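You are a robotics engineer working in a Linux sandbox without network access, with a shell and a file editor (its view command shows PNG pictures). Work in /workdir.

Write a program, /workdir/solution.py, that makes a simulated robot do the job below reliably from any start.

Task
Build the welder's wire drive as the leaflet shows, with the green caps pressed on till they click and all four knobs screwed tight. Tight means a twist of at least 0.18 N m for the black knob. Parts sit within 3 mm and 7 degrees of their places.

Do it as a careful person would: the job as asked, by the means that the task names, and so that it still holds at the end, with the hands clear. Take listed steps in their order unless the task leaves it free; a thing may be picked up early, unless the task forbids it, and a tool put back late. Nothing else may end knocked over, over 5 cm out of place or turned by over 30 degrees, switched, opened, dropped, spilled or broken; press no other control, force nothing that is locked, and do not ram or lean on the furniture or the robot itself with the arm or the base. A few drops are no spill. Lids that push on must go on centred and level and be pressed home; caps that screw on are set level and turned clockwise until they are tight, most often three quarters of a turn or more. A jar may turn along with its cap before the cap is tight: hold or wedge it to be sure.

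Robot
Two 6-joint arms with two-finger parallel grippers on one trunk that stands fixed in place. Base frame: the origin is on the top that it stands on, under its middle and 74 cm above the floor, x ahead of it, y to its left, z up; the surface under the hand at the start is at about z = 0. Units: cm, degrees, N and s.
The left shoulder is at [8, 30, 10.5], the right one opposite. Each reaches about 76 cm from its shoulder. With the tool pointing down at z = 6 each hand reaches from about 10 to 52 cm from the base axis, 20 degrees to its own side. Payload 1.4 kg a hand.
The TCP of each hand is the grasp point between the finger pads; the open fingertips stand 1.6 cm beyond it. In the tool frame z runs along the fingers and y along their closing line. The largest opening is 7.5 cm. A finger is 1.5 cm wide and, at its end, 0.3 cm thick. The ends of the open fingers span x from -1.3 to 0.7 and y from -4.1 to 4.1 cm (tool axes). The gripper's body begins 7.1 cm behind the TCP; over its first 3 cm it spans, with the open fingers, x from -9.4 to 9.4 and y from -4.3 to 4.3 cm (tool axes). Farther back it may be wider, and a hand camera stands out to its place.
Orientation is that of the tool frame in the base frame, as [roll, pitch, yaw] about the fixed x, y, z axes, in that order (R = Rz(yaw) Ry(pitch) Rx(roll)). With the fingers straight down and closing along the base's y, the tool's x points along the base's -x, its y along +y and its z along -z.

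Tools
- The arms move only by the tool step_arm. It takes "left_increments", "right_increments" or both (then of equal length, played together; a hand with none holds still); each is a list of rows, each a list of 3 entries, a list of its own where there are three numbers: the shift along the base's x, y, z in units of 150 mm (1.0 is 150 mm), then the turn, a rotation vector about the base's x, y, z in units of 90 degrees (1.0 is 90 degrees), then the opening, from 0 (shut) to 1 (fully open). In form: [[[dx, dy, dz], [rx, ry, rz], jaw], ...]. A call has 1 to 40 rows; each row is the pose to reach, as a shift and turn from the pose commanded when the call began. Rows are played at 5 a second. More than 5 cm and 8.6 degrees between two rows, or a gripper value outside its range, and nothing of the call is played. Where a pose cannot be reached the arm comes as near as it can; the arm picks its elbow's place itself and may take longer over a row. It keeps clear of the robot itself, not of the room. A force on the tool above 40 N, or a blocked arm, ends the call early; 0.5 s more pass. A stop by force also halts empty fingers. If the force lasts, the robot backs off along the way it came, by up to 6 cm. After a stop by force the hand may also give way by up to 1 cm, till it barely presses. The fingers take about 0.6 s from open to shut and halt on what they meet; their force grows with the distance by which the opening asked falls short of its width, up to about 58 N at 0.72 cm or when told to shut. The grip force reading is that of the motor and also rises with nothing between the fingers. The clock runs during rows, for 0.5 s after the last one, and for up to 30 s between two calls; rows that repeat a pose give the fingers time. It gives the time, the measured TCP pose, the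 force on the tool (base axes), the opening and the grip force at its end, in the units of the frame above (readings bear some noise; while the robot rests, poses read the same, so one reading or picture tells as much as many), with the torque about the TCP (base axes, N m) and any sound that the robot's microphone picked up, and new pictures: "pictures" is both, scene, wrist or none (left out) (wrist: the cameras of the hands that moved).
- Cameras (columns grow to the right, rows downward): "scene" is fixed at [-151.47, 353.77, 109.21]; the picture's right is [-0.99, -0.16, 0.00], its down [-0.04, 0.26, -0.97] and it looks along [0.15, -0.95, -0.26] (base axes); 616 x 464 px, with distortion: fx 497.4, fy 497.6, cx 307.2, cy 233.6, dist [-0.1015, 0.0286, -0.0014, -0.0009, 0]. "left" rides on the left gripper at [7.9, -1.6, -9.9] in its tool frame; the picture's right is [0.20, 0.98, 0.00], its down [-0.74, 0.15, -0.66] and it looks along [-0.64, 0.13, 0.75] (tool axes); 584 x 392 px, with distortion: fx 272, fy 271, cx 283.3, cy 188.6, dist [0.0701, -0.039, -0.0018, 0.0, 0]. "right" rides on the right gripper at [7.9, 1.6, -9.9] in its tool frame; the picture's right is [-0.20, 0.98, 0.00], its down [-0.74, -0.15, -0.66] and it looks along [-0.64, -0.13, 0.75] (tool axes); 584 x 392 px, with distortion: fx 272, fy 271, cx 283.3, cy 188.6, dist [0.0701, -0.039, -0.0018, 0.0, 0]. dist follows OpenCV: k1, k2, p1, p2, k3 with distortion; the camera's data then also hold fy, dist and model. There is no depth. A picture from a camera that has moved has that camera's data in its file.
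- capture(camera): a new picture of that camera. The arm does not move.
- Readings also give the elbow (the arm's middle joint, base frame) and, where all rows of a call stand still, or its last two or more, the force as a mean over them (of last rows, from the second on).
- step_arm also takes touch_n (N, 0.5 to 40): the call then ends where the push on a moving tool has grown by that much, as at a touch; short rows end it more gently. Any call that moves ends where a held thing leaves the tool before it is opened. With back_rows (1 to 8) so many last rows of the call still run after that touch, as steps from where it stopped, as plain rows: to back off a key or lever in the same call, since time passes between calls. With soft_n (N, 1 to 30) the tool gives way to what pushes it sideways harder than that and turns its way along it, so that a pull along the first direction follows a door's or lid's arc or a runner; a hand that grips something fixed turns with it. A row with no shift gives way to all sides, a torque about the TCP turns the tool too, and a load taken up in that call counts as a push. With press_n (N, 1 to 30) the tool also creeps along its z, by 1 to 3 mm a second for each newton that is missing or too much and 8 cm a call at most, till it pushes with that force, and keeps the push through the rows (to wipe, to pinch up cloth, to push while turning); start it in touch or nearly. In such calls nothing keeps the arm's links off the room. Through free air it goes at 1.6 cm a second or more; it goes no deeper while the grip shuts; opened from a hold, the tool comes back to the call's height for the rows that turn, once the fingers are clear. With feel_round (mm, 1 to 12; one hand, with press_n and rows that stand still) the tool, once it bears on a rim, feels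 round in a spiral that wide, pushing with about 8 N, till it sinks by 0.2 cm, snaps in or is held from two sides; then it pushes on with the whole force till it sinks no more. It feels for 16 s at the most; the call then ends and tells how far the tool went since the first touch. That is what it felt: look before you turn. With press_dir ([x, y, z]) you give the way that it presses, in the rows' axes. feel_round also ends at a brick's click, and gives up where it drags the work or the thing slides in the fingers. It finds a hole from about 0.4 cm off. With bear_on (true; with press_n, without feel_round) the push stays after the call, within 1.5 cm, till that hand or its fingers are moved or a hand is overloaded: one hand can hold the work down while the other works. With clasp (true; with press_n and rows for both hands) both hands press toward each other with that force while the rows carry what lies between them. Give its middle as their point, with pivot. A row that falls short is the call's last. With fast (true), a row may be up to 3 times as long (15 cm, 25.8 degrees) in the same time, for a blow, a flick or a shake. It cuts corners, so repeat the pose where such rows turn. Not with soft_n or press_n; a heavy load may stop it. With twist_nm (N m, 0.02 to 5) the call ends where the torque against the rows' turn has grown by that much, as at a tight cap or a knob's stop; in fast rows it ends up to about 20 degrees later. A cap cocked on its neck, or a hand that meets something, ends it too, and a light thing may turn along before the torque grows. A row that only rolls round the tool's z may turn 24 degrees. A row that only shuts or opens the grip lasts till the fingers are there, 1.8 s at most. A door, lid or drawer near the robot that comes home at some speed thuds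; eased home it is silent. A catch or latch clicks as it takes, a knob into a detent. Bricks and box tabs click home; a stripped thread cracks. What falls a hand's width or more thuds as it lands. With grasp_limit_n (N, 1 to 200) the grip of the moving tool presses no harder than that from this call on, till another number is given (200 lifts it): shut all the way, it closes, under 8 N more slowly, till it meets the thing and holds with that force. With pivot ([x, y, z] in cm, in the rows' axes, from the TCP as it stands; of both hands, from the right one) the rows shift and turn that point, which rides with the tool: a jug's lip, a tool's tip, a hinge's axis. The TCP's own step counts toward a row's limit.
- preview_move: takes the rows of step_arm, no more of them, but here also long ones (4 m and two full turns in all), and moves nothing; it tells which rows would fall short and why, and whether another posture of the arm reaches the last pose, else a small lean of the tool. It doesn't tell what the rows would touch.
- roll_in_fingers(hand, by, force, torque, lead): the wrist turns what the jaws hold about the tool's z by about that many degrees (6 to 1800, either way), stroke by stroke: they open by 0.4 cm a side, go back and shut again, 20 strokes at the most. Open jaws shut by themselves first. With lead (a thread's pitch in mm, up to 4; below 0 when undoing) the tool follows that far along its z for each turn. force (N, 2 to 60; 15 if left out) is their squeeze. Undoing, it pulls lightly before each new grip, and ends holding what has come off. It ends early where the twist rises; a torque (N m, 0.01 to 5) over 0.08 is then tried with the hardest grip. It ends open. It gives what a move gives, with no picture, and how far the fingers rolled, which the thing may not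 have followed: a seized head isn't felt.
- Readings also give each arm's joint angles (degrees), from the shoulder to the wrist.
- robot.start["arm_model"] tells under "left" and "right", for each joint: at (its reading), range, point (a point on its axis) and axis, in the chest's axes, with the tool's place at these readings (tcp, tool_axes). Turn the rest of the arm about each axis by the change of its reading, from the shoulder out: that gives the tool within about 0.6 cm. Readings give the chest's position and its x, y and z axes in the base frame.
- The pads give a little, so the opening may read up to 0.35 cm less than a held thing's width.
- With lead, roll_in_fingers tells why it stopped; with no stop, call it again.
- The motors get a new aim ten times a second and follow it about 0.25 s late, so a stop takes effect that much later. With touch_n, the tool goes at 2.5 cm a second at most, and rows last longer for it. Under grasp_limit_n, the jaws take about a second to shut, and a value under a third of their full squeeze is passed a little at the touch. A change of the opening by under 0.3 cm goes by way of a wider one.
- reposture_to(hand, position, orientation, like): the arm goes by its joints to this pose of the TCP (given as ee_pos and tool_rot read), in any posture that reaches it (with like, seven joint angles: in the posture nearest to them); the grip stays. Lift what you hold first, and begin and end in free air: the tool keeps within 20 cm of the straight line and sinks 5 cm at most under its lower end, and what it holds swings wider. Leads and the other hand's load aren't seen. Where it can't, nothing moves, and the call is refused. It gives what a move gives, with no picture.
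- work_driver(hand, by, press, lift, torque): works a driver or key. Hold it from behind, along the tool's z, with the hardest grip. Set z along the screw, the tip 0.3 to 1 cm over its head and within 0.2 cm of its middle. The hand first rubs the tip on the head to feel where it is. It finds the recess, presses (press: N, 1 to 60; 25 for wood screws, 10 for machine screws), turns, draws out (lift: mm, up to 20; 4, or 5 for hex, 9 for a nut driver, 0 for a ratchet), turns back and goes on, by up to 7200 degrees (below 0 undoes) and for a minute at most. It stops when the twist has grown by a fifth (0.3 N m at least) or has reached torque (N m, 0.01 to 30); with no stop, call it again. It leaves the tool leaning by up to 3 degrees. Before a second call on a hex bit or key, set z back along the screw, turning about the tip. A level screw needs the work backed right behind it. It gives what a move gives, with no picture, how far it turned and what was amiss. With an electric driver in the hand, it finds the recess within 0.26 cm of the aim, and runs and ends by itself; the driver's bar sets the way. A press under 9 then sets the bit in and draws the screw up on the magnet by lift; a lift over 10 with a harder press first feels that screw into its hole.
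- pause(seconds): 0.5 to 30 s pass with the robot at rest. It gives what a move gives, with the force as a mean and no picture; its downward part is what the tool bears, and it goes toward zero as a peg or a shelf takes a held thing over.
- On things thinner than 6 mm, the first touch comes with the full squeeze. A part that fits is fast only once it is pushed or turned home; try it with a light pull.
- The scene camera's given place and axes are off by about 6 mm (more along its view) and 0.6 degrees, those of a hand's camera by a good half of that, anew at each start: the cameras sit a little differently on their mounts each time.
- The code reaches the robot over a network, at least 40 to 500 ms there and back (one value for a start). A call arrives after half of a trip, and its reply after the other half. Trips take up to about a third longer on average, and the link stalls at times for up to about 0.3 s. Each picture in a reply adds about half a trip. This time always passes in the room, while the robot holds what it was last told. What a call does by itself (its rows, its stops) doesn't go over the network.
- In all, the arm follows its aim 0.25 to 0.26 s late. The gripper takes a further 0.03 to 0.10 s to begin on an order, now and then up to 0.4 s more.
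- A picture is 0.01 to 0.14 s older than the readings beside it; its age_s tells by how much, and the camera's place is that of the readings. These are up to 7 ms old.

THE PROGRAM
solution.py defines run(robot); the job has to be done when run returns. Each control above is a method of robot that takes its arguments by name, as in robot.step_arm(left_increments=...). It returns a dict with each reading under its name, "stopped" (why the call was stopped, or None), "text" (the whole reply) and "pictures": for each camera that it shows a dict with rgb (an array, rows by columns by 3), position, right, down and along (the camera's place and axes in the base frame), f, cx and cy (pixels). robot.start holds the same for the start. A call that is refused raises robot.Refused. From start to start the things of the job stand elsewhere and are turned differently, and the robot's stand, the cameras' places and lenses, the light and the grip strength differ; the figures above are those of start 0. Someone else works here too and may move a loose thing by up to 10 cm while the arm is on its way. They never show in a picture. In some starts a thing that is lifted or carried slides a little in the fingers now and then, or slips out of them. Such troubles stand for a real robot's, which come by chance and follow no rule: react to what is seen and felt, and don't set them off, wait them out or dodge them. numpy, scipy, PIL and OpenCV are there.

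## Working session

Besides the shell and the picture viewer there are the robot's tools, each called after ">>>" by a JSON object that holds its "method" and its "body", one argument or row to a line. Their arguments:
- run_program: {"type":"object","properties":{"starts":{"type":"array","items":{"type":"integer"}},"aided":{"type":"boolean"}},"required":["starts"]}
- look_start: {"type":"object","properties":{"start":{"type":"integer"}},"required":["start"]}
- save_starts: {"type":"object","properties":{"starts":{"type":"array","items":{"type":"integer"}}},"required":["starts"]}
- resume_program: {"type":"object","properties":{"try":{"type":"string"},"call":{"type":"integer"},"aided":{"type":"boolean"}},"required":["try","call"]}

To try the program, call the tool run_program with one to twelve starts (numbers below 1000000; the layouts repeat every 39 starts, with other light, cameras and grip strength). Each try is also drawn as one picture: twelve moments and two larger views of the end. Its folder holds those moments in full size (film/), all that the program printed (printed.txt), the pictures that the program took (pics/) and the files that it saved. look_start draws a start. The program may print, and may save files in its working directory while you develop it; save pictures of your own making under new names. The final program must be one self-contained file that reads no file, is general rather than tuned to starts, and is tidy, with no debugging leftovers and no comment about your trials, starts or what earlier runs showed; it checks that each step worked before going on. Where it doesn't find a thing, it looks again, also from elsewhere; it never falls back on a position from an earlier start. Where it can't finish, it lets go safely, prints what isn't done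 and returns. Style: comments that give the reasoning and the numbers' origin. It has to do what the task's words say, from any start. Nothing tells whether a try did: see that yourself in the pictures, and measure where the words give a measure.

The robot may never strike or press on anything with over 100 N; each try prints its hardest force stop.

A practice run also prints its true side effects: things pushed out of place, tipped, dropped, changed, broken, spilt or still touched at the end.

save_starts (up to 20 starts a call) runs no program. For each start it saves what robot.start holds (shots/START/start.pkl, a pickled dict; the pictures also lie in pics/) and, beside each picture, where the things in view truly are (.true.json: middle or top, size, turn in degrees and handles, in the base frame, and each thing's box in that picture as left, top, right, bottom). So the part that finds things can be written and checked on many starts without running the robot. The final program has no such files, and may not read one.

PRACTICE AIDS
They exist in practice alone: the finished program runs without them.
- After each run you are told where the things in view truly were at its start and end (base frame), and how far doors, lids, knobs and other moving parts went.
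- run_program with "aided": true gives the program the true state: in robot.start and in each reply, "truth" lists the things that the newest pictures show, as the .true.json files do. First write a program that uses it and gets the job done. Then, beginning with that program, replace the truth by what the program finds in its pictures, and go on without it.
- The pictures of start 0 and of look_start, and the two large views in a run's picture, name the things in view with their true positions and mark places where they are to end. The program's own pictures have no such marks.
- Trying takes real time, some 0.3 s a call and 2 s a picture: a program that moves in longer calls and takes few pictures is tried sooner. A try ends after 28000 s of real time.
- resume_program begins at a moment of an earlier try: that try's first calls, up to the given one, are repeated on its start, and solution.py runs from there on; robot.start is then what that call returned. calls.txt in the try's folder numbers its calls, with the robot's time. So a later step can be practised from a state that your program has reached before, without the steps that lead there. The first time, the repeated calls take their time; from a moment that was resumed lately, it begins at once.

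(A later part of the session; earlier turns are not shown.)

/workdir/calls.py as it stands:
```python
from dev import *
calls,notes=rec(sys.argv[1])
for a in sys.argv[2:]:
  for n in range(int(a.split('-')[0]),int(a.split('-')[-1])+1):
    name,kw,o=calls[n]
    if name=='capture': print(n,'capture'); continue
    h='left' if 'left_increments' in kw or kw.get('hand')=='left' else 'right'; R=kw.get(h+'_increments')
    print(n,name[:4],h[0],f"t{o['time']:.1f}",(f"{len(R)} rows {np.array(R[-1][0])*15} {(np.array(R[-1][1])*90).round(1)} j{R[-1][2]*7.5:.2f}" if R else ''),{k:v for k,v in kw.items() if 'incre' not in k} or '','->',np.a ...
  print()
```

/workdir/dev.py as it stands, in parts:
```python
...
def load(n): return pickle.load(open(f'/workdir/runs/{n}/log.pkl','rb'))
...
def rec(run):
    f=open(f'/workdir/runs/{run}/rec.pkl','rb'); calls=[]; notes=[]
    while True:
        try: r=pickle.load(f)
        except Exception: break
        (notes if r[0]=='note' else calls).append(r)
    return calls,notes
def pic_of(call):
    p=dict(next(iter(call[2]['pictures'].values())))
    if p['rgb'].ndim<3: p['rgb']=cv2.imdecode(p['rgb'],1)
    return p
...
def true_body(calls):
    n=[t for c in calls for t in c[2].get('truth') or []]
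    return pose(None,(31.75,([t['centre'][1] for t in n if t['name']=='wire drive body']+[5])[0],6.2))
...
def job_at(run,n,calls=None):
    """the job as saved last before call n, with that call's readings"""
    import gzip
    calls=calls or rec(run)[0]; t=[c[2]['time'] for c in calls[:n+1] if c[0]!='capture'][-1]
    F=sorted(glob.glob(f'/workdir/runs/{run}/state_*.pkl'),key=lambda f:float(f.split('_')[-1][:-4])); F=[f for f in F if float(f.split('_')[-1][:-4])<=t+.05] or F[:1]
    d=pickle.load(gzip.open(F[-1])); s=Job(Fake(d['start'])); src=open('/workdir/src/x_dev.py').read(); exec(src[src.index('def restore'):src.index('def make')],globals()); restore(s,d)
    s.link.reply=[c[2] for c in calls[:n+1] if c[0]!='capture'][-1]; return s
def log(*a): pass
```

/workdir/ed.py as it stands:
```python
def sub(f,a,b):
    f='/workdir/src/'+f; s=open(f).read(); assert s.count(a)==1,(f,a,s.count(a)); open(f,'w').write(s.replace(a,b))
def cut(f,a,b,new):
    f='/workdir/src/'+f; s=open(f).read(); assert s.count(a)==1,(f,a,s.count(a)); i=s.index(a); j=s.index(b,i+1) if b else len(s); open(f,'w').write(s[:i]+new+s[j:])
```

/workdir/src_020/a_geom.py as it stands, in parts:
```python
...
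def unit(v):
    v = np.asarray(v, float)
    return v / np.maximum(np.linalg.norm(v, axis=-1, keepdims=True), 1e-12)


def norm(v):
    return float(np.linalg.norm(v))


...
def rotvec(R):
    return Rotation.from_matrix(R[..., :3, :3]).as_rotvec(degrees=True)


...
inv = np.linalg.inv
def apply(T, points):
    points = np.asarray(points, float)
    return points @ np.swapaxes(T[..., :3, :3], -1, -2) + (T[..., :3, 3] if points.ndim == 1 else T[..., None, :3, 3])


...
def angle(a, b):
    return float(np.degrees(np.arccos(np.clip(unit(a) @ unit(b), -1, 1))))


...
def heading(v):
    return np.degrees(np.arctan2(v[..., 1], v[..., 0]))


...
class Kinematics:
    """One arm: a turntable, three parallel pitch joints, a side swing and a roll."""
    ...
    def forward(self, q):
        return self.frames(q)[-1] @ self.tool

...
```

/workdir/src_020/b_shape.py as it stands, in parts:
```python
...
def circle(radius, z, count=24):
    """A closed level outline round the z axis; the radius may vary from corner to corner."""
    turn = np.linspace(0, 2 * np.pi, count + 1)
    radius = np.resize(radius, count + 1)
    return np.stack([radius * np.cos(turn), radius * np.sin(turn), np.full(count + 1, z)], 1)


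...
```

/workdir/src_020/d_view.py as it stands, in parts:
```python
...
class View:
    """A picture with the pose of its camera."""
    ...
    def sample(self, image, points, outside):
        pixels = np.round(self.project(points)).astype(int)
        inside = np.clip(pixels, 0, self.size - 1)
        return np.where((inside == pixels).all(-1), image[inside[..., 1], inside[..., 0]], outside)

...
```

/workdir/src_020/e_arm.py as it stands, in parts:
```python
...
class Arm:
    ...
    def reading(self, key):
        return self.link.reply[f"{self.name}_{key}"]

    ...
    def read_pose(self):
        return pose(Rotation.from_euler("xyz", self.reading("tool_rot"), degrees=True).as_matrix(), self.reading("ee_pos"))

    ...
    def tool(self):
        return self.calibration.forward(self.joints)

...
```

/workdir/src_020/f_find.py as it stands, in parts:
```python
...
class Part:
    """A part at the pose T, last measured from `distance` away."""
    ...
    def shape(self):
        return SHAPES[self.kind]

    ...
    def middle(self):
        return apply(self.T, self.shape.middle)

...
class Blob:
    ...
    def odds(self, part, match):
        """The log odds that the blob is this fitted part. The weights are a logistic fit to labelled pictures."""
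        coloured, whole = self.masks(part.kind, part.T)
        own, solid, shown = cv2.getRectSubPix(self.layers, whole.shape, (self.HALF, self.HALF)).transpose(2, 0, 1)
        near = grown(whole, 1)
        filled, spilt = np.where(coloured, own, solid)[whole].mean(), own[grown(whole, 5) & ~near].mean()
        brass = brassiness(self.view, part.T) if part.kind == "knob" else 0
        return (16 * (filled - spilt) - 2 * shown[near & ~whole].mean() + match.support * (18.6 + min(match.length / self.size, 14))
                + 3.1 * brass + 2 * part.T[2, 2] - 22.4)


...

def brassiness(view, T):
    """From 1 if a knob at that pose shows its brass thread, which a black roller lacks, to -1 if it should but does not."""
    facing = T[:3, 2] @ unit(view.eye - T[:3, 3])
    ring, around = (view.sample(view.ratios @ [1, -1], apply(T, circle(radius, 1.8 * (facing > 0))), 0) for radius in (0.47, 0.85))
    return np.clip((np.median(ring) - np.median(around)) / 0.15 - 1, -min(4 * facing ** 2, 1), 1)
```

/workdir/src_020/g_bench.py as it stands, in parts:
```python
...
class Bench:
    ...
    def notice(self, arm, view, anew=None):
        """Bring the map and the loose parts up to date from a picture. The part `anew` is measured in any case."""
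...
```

View /workdir/pics/m.png

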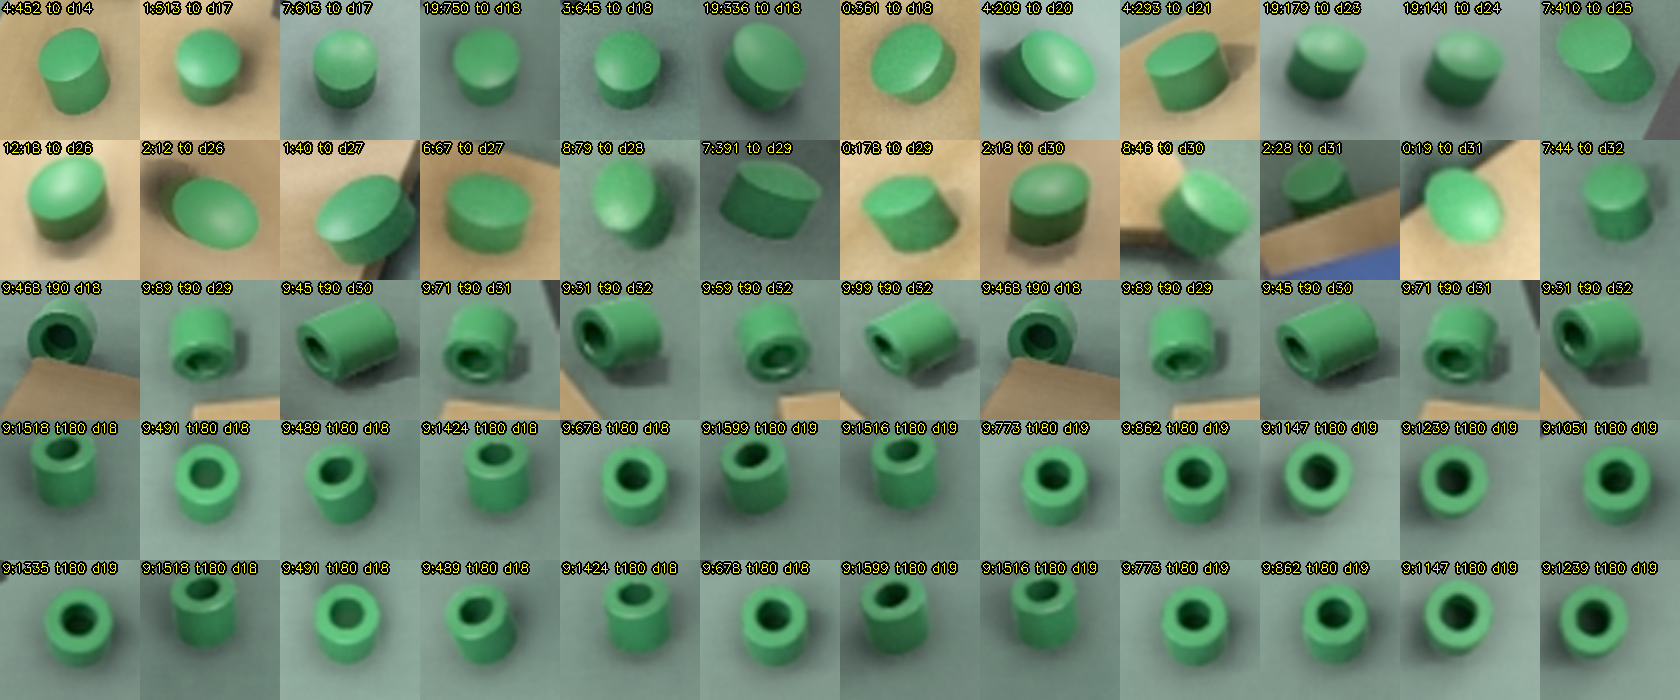

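```bash
cd /workdir && python3 - <<'E'
from ed import *
cut('f_find.py','def brassiness',None,'''def telltale(view, part):
    """Evidence from the end of a part that faces the camera, of about -1 to 1.

    A knob shows its brass thread, which a black roller lacks. A cap shows a dark bore at its lower end only.
    """
    facing = part.T[:3, 2] @ unit(view.eye - part.middle)
    z, sureness = 2 * part.shape.middle[2] * (facing > 0), min(4 * facing ** 2, 1)

    def contrast(image, *radii):
        inner, outer = (np.median(view.sample(image, apply(part.T, circle(radius, z)), 0)) for radius in radii)
        return np.clip((inner - outer) / 0.15 - 1, -sureness, 1)

    if part.kind == "cap":
        bore = contrast(-np.log(view.rgb[..., 1] + 4), 0.2, 0.6)
        return 1.5 * bore if facing < 0 else -2 * max(bore, 0)
    return contrast(view.ratios @ [1, -1], 0.47, 0.85) if part.kind == "knob" else 0
''')
sub('f_find.py','''        brass = brassiness(self.view, part.T) if part.kind == "knob" else 0
''','')
sub('f_find.py','3.1 * brass','3.1 * telltale(self.view, part)')
E
cat > t46.py <<'E'
from dev import *
import collections
kind=sys.argv[1]; O=pickle.load(open(f'{kind}s.pkl','rb')); C=collections.Counter(); cache={}
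for o in O:
    if o['tilt']<45 and o['n']%3: continue
    if o['run'] not in cache: cache={o['run']:rec(o['run'])[0]}
    try: s=job_at(o['run'],o['n'],cache[o['run']])
    except Exception: continue
    b=s.bench; d=o['d']; arm=b.arms[d['h']=='left']; v=View(pic_of(o['pic']),d['camera']); b.loose=[]; b.built=[Part(k,T) for k,T in d['built']]; b.notice(arm,v)
    P=[p for p in b.loose if norm(p.middle-o['m'])<2]
    if P:
        p=P[0]; t=angle(p.T[:3,2],Z); ok=p.kind==kind and abs(t-o['tilt'])<40; C[o['tilt']//45,ok]+=1
        if not ok or o['tilt']>45: print(o['run'][9:],o['n'],f"true {o['tilt']} yaw {o['yaw']} got {p.kind} {t:.0f} h{heading(p.T[:3,2]):.0f} s{p.score:.1f} d{o['dist']:.0f}")
    else: C[o['tilt']//45,None]+=1; print(o['run'][9:],o['n'],'none',o['tilt'],round(o['dist']))
print(C)
E
python3 t46.py cap
```

```text
9 31 true 90 yaw -88.0 got cap 90 h-3 s8.7 d32
9 468 none 90 18
9 489 true 180 yaw -80.0 got cap 180 h-29 s10.1 d18
9 491 true 180 yaw -80.0 got cap 180 h-30 s11.1 d18
9 678 true 180 yaw 162.0 got cap 180 h-33 s10.4 d18
9 773 true 180 yaw 89.0 got cap 180 h-49 s11.1 d19
9 862 true 180 yaw 14.0 got cap 180 h135 s10.4 d19
9 1051 true 180 yaw 119.0 got cap 180 h-39 s10.5 d19
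9 1147 true 180 yaw 102.0 got cap 180 h58 s9.5 d19
9 1239 true 180 yaw 105.0 got cap 180 h100 s10.5 d19
9 1335 true 180 yaw 105.0 got cap 180 h-20 s10.6 d19
9 1424 true 180 yaw 90.0 got cap 180 h-142 s9.6 d18
9 1516 true 180 yaw 59.0 got cap 180 h-95 s9.5 d19
9 1518 true 180 yaw 59.0 got cap 180 h-96 s9.5 d18
9 1599 true 180 yaw 105.0 got cap 180 h102 s9.2 d19
Counter({(0, True): 39, (4, True): 13, (2, True): 1, (2, None): 1})
```

```bash
cd /workdir && show(){ awk -v a=$2 -v b=$3 '$1>=a && $1<=b' runs/020_start$1/log.txt | grep -v -E 'STATE|   body|above|carrier' | cut -d' ' -f1,4- | cut -c1-170 | awk '/ rub /{r++; if(r>1) next} !/ rub /{r=0} {print}'; echo; }; show 1 305 345; show 3 450 470; show 6 318 335; show 7 335 400
```

```text
306   set down [ 6.63 55.62  0.49] [-0.08 -0.13 -0.2 ] [1.2, 0.5, 3.4]
312 TROUBLE the yellow is not where it was
312 search yellow
316 TROUBLE the yellow is not where it was
318 TROUBLE the yellow is not where it was
318 search yellow
322 approach yellow [ 1.34 56.15  0.61] 1 left cost 13.5 lean 38 score 4.2 [0.18 0.52] True TRUE [ 0.14 -0.   -0.01] tilt 90 yaw 88.0
325   at grasp [ 0.02 -0.03  0.05]
328   hold w 3.88 sup 0.66 0.67 [ 0.01 -0.05 -0.08] [-0.16  0.08 -0.54]
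330   hold w 3.88 sup 0.67 0.69 [0.02 0.02 0.02] [-0.23  0.05  0.11]
332   set down [ 8.74 55.84  0.11] [ 0.08 -0.07 -0.02] [0.2, -0.1, 2.4]
338 approach yellow [ 8.41 55.69  1.29] 0 left cost 4.0 lean 8 score 7.7 [ 0.6  14.92] False TRUE [-0.13 -0.04  0.11] tilt 0 yaw -135.0
340 approach yellow [ 8.44 55.72  1.28] 0 left cost 3.8 lean 7 score 7.5 [0.04 0.64] False TRUE [-0.15 -0.07  0.12] tilt 0 yaw -135.0
342   at grasp [ 0.03  0.03 -0.08]
345   hold w 1.12 sup 0.52 0.54 [0.   0.04 0.05] [ 0.2  -0.89  0.91]
345 fit_in cost 1.1 lean 7 [ 54.  36.  62.  76.  86. -33.]

451 approach roller [ 52.59 -54.32   0.58] 0 right cost 4.6 lean 15 score 6.5 [0.27 1.04] False TRUE [-0.13  0.23  0.02] tilt 0 yaw 34.0
459   at grasp [ 0.03 -0.05 -0.12]
460 TROUBLE step_arm was refused: row 6 steps farther than a row can; nothing moved
463   hold w 2.86 sup 0.75 0.78 [-0.   -0.03 -0.15] [-0.13 -0.23 -0.35]
467   set down [ 13.78 -53.93   0.16] [-0.18  0.03  0.21] [0.4, 0.7, 8.6]

319 approach orange [47.52  3.04  1.35] 0 right cost 6.9 lean 23 score 10.2 [1.72 3.45] False TRUE [-0.41 -0.18  0.05] tilt 0 yaw -117.0
321 approach orange [46.31  1.87  1.15] 0 right cost 7.2 lean 22 score 10.7 [1.7  2.14] False TRUE [0.82 0.97 0.25] tilt 0 yaw -117.0
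323 TROUBLE the orange is not where it was
325 approach orange [47.53  3.04  1.36] 0 right cost 8.6 lean 30 score 11.4 [2.89 1.34] True TRUE [-0.42 -0.18  0.04] tilt 0 yaw -117.0
328 approach orange [47.15  2.68  1.34] 0 left cost 8.6 lean 15 score 9.2 [0.53 0.93] True TRUE [-0.03  0.17  0.06] tilt 0 yaw -117.0
332   at grasp [-0.    0.    0.06]
335   hold w 2.89 sup 0.65 0.71 [-0.12  0.05  0.09] [ 0.75 -0.46  2.08]

336   at grasp [ 0.07 -0.04  0.05]
339   hold w 1.12 sup 0.54 0.56 [-0.1  -0.    0.06] [ 0.06 -0.46 -0.58]
339 fit_in cost 0.4 lean 0 [ 39.  15.  95.  72.  90. -48.]
341   hold w 1.12 sup 0.52 0.53 [ 0.    0.   -0.04] [-0.04  0.09  0.51]
341   part [-0.    0.11  2.09] tilt 0.2 TRUE [-0.01 -0.12 -0.04] tilt 0 yaw 89.0
345   down -0.12 [0.   0.01 0.04] [0.7, 0.8, 2.7]
346   hold w 1.12 sup 0.47 0.52 [ 0.04 -0.    0.02] [ 0.06 -0.    0.18]
346   part [ 0.04  0.05 -0.02] tilt 0.3 TRUE [ 0.05 -0.06  0.06] tilt 0 yaw 90.0
351   RESULT yellow sup 0.59 off 0.07 turn 2.9 TRUE [-0.01 -0.02  0.04] tilt 0 yaw 90.0
353 approach orange [ 48.66 -25.48   0.97] 1 right cost 19.0 lean 175 score 4.2 [  2.22 153.39] True TRUE [-0.4   0.1  -0.37] tilt 90 yaw 94.0
355 approach orange [ 48.82 -25.37   0.83] 1 right cost 9.6 lean 42 score 1.1 [0.33 8.44] True TRUE [-0.56 -0.02 -0.23] tilt 90 yaw 94.0
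358   at grasp [ 0.04 -0.04  0.01]
361 TROUBLE the fingers missed the orange
363 approach orange [ 48.65 -25.26   0.99] 1 right cost 14.4 lean 32 score 2.0 [0.33 4.92] True TRUE [ 0.02  0.08 -0.39] tilt 90 yaw 91.0
366   at grasp [-0.09 -0.01  0.01]
369 TROUBLE the fingers missed the orange
371 TROUBLE the orange is not where it was
371 search orange
375 approach orange [ 48.41 -25.31   1.19] 1 right cost 26.2 lean 10 score 3.4 [ 0.5  14.84] True TRUE [ 0.26  0.04 -0.59] tilt 90 yaw 89.0
377 approach orange [ 48.93 -25.27   0.52] 1 right cost 26.0 lean 30 score 4.7 [ 0.64 14.82] True TRUE [-0.27 -0.02  0.08] tilt 90 yaw 89.0
379 approach orange [ 48.47 -25.3    1.18] 1 right cost 26.0 lean 9 score 4.9 [ 0.58 14.36] True TRUE [ 0.2   0.03 -0.58] tilt 90 yaw 89.0
381 approach orange [ 48.4  -25.11   1.21] 1 right cost 26.1 lean 18 score 5.3 [0.23 1.52] True TRUE [ 0.27 -0.16 -0.61] tilt 90 yaw 89.0
386   at grasp [ 0.04 -0.1   0.06]
389 TROUBLE the fingers missed the orange
391 approach orange [ 49.29 -24.79   0.58] 1 right cost 31.2 lean 30 score 5.6 [ 0.87 13.5 ] True TRUE [-0.2   0.08  0.02] tilt 90 yaw 87.0
393 approach orange [ 49.17 -24.91   0.66] 1 right cost 29.9 lean 22 score 6.1 [0.19 0.84] True TRUE [-0.09  0.21 -0.06] tilt 90 yaw 87.0
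397   at grasp [-0.03  0.06  0.01]
400   hold w 2.89 sup 0.61 0.62 [ 0.    0.01 -0.1 ] [ 1.36  1.14 -0.42]
```

```bash
cd /workdir && python3 calls.py 020_start1 303-311 | cut -c1-170; python3 calls.py 020_start6 318-324 | cut -c1-170; python3 - <<'E'
from dev import *
calls,_=rec('020_start6')
for n in (318,320,322,324): print(calls[n][2]['right_joint angles'],calls[n+1][2]['pictures']['right']['age_s'])
E
python3 see.py 020_start7 z 355 363 371 375 377 381 391 393; cp pics/m.png pics/m1.png; python3 see.py 020_start6 319 321 323; cp pics/m.png pics/m2.png;  python3 see.py 020_start1 296 304 312; python3 -c "
import cv2,numpy as np
I=[cv2.imread(f'pics/{n}.png') for n in ('m1','m2','m')]; I=[cv2.resize(i,(1500,int(i.shape[0]*1500/i.shape[1])),interpolation=cv2.INTER_AREA) for i in I]; cv2.imwrite('pics/m.png',np.vstack(I))"
```

```text
303 step l t504.9 20 rows [-41.77  25.8   -1.18] [-0.   0.7  1.2] j0.00  -> [ 8.64 55.77  5.04] [ 179.8    6.  -179.6] w 3.88 35.8 F [1.6, 3.0, 0.1] [-0.09, 0.03, 0.01] 
304 capture
305 step l t506.4 3 rows [-0.02  0.01 -1.82] [-0.  0. -0.] j0.00  -> [ 8.71 55.78  3.24] [ 179.9    6.  -179.7] w 3.88 36.1 F [-0.1, -1.0, 0.2] [-0.03, -0.01, -0.01] 
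306 step l t507.8 4 rows [-0.02  0.   -1.31] [-0.  0. -0.] j0.00  -> [ 8.53 55.74  1.92] [ 179.8    6.  -179.6] w 3.88 35.5 F [1.2, 0.5, 3.4] [-0.09, 0.0, 0.05] 
307 step l t508.6 1 rows [-0.08 -0.13 -0.  ] [0.3 0.2 0.1] j0.00  -> [ 8.56 55.73  1.94] [ 179.6    6.  -179.7] w 3.88 36.0 F [0.3, 1.8, 2.7] [-0.07, 0.01, 0.03] 
308 step l t509.6 1 rows [0. 0. 0.] [0. 0. 0.] j5.38  -> [ 8.59 56.06  1.98] [ 178.8    6.1 -179.8] w 5.39 0.0 F [0.1, 2.1, 2.1] [-0.11, 0.04, 0.05] 
309 step l t511.0 4 rows [-0.35 -0.01  3.09] [ 0.  0. -0.] j5.38  -> [ 8.15 55.44  4.63] [ 180.     5.8 -179.5] w 5.39 0.1 F [2.3, -1.2, -2.5] [0.07, 0.0, 0.06] 
310 step l t512.6 5 rows [0.07 0.36 1.85] [ 4.4 -0.8  0. ] j5.38  -> [ 8.26 55.94  6.53] [175.7   6.9 179.9] w 5.39 0.1 F [0.5, 0.0, -0.2] [0.03, 0.05, -0.01] 
311 step l t515.6 9 rows [ 3.59 -0.39 -1.02] [-2.4 40.   2.2] j5.50  -> [11.83 55.53  5.63] [ 177.4  -33.  -178.2] w 5.49 0.1 F [-0.9, -0.1, 0.2] [-0.01, -0.01, -0.02] 

318 step r t506.6 5 rows [-0.98 -1.03 -0.16] [-0.  -0.  -0.9] j2.70  -> [45.62 -1.28  5.23] [ 177.    15.8 -122.6] w 2.72 0.1 F [-4.2, -2.2, -2.0] [0.01, -0.02, 0.01] 
319 capture
320 step r t509.0 5 rows [1.28 1.18 0.2 ] [0.2 0.2 3.4] j2.70  -> [46.91 -0.16  5.36] [ 176.6   15.2 -119.8] w 2.72 0.2 F [7.7, 4.8, 1.6] [-0.1, 0.06, -0.02] 
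321 capture
322 step r t511.1 5 rows [-1.28 -1.1   0.08] [ 0.1 -0.4 -2.1] j2.70  -> [45.55 -1.16  6.5 ] [ 177.5   17.5 -121.2] w 2.72 0.1 F [-3.9, -3.2, -1.7] [0.01, 0.02, 0.05] 
323 capture
324 step r t514.3 7 rows [3.43 3.02 0.08] [ 7.5 -3.8  2.2] j2.70  -> [48.94  2.09  7.52] [ 177.4   26.4 -119.4] w 2.72 0.0 F [-3.3, -1.6, -0.6] [-0.03, 0.02, -0.04] 

[34.9, 49.7, 0.0, 49.5, 67.3, 81.2, -21.9] 0.048
[35.1, 60.0, 0.0, 29.9, 77.7, 80.5, -24.6] 0.025
[34.9, 47.6, 0.0, 50.4, 66.9, 80.7, -23.1] 0.031
[34.4, 53.4, 0.0, 39.0, 64.7, 76.3, -24.0] 0.035
```

View /workdir/pics/m.png

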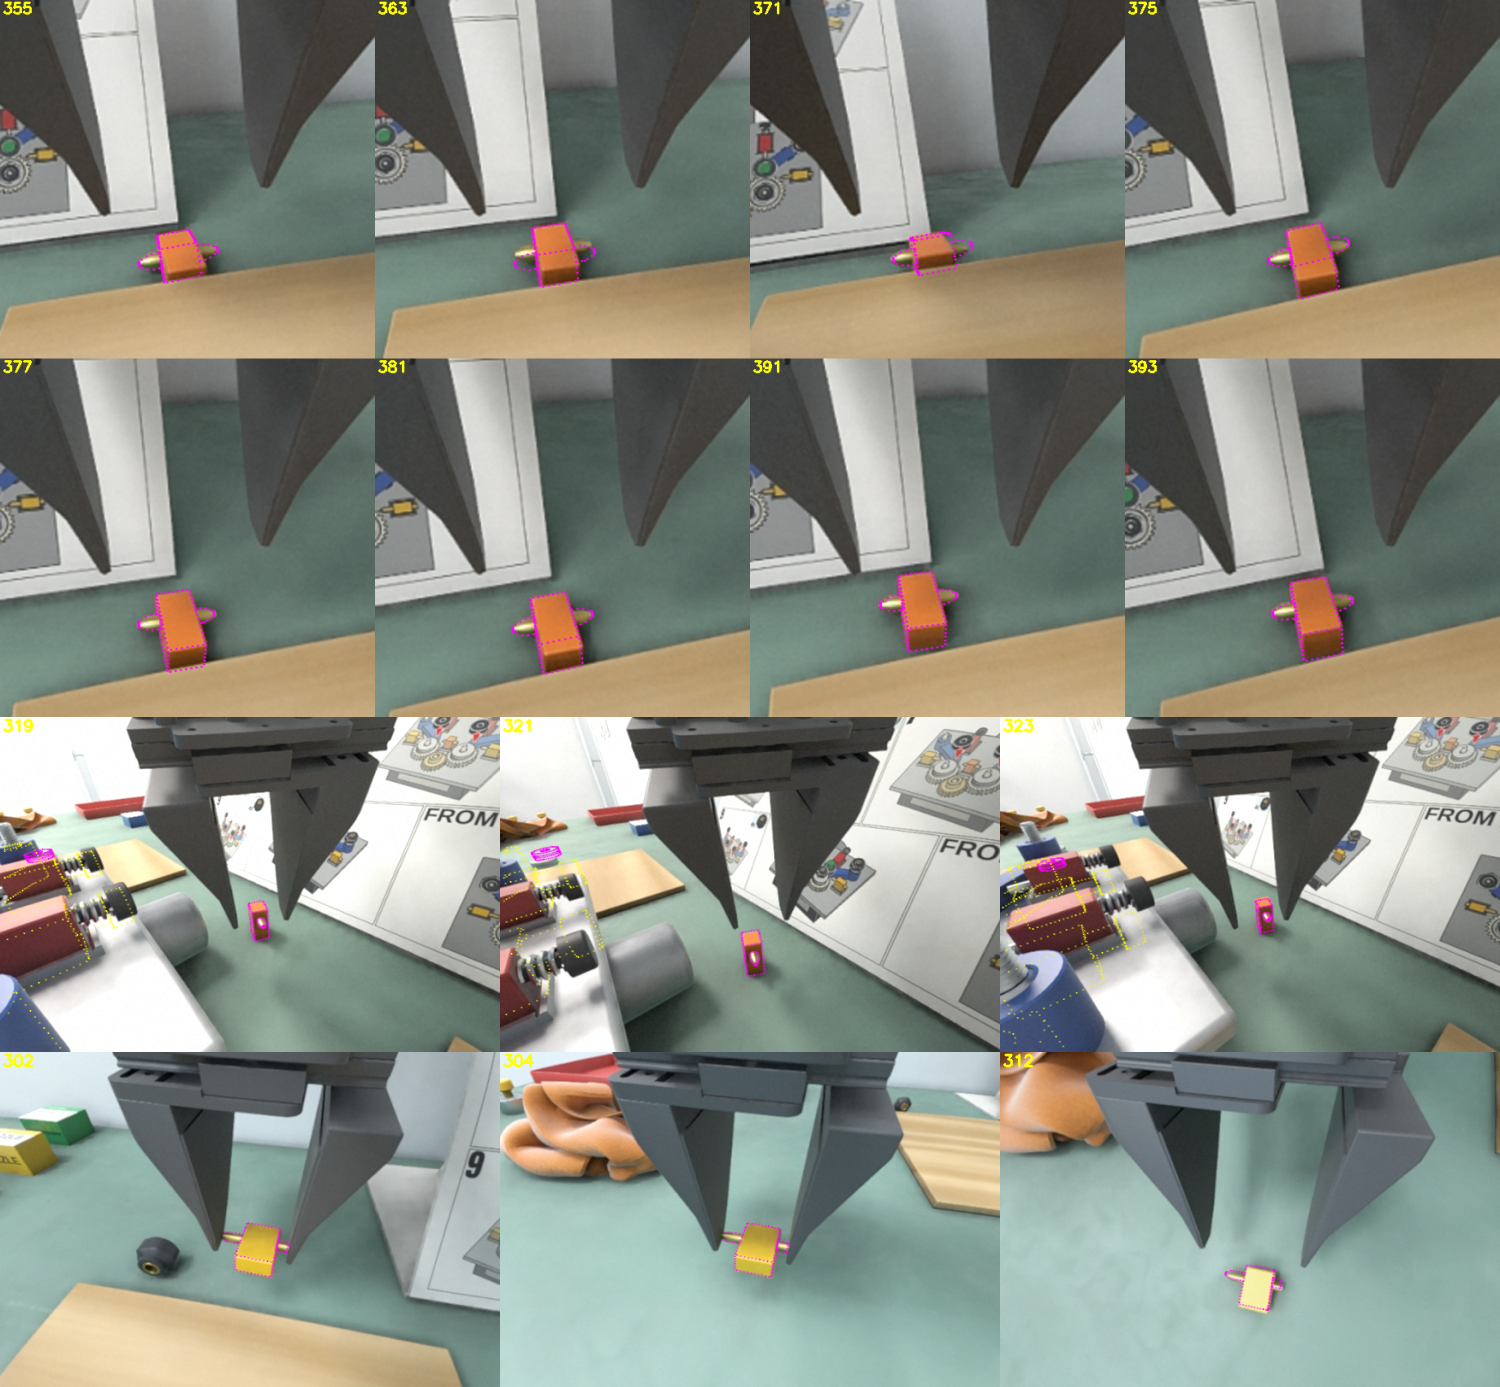

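```bash
cd /workdir && python3 - <<'E'
from dev import *
run='020_start6'; calls,notes=rec(run); TB=true_body(calls)
for n in (318,320,322,324):
    s=job_at(run,n,calls); a=s.bench.arms[0]; q=np.array(a.reading('joint angles'))[Kinematics.USED]
    print(n,q,a.joints,a.model.forward(q)[:3,3],a.read_pose[:3,3],a.tool[:3,3],rotvec(a.model.forward(q)@inv(a.read_pose)),calls[n+1][2]['pictures']['right']['position'],[t['centre'] for t in calls[n+1][2]['truth'] if 'orange mid' in t['name'] or 'body' in t['name']])
run='020_start1'; calls,notes=rec(run)
for n in range(300,323):
    if calls[n][0]=='capture': print(n,[(t['centre'],t['yaw']) for t in calls[n][2]['truth'] if 'yellow' in t['name'] and t['centre'][2]<5])
E
python3 see.py 020_start1 314 316 318
```

```text
318 [ 34.9  49.7  49.5  67.3  81.2 -21.9] [ 34.86  49.63  49.59  67.26  81.22 -21.91] [45.61 -1.24  5.21] [45.62 -1.28  5.23] [45.19 -0.36  5.64] [0.01 0.03 0.03] [39.14 -9.33 12.73] [[47.4, 3.1, 1.4], [33.4, 5.0, 4.9]]
320 [ 35.1  60.   29.9  77.7  80.5 -24.6] [ 35.04  60.06  29.75  77.8   80.5  -24.58] [46.88 -0.12  5.34] [46.91 -0.16  5.36] [46.46  0.79  5.72] [ 0.   -0.01  0.08] [40.91 -8.48 12.96] [[47.4, 3.1, 1.4]]
322 [ 34.9  47.6  50.4  66.9  80.7 -23.1] [ 34.94  47.5   50.63  66.77  80.71 -23.01] [45.59 -1.17  6.52] [45.55 -1.16  6.5 ] [45.1  -0.22  6.98] [-0.   -0.02  0.05] [39.07 -9.55 13.66] [[47.4, 3.1, 1.4], [33.4, 5.0, 4.9]]
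324 [ 34.4  53.4  39.   64.7  76.3 -24. ] [ 34.42  53.3   39.28  64.49  76.31 -24.  ] [48.95  2.08  7.56] [48.94  2.09  7.52] [48.39  3.    8.3 ] [-0.01  0.03 -0.02] [42.26 -7.3  13.02] [[47.4, 3.1, 1.4]]
302 [([50.3, 30.1, 4.6], 87.0)]
304 [([8.7, 55.7, 3.7], 88.0), ([30.5, 58.0, -31.6], -90.0)]
312 [([8.6, 55.7, 0.6], 88.0), ([30.5, 58.0, -31.6], -90.0)]
314 [([8.6, 55.7, 0.6], 88.0)]
316 [([2.3, 56.0, 0.6], 88.0), ([30.5, 58.0, -31.6], -90.0)]
318 [([2.3, 56.0, 0.6], 88.0)]
320 [([2.3, 56.0, 0.6], 88.0)]
322 [([2.3, 56.0, 0.6], 88.0), ([30.5, 58.0, -31.6], -90.0)]
```

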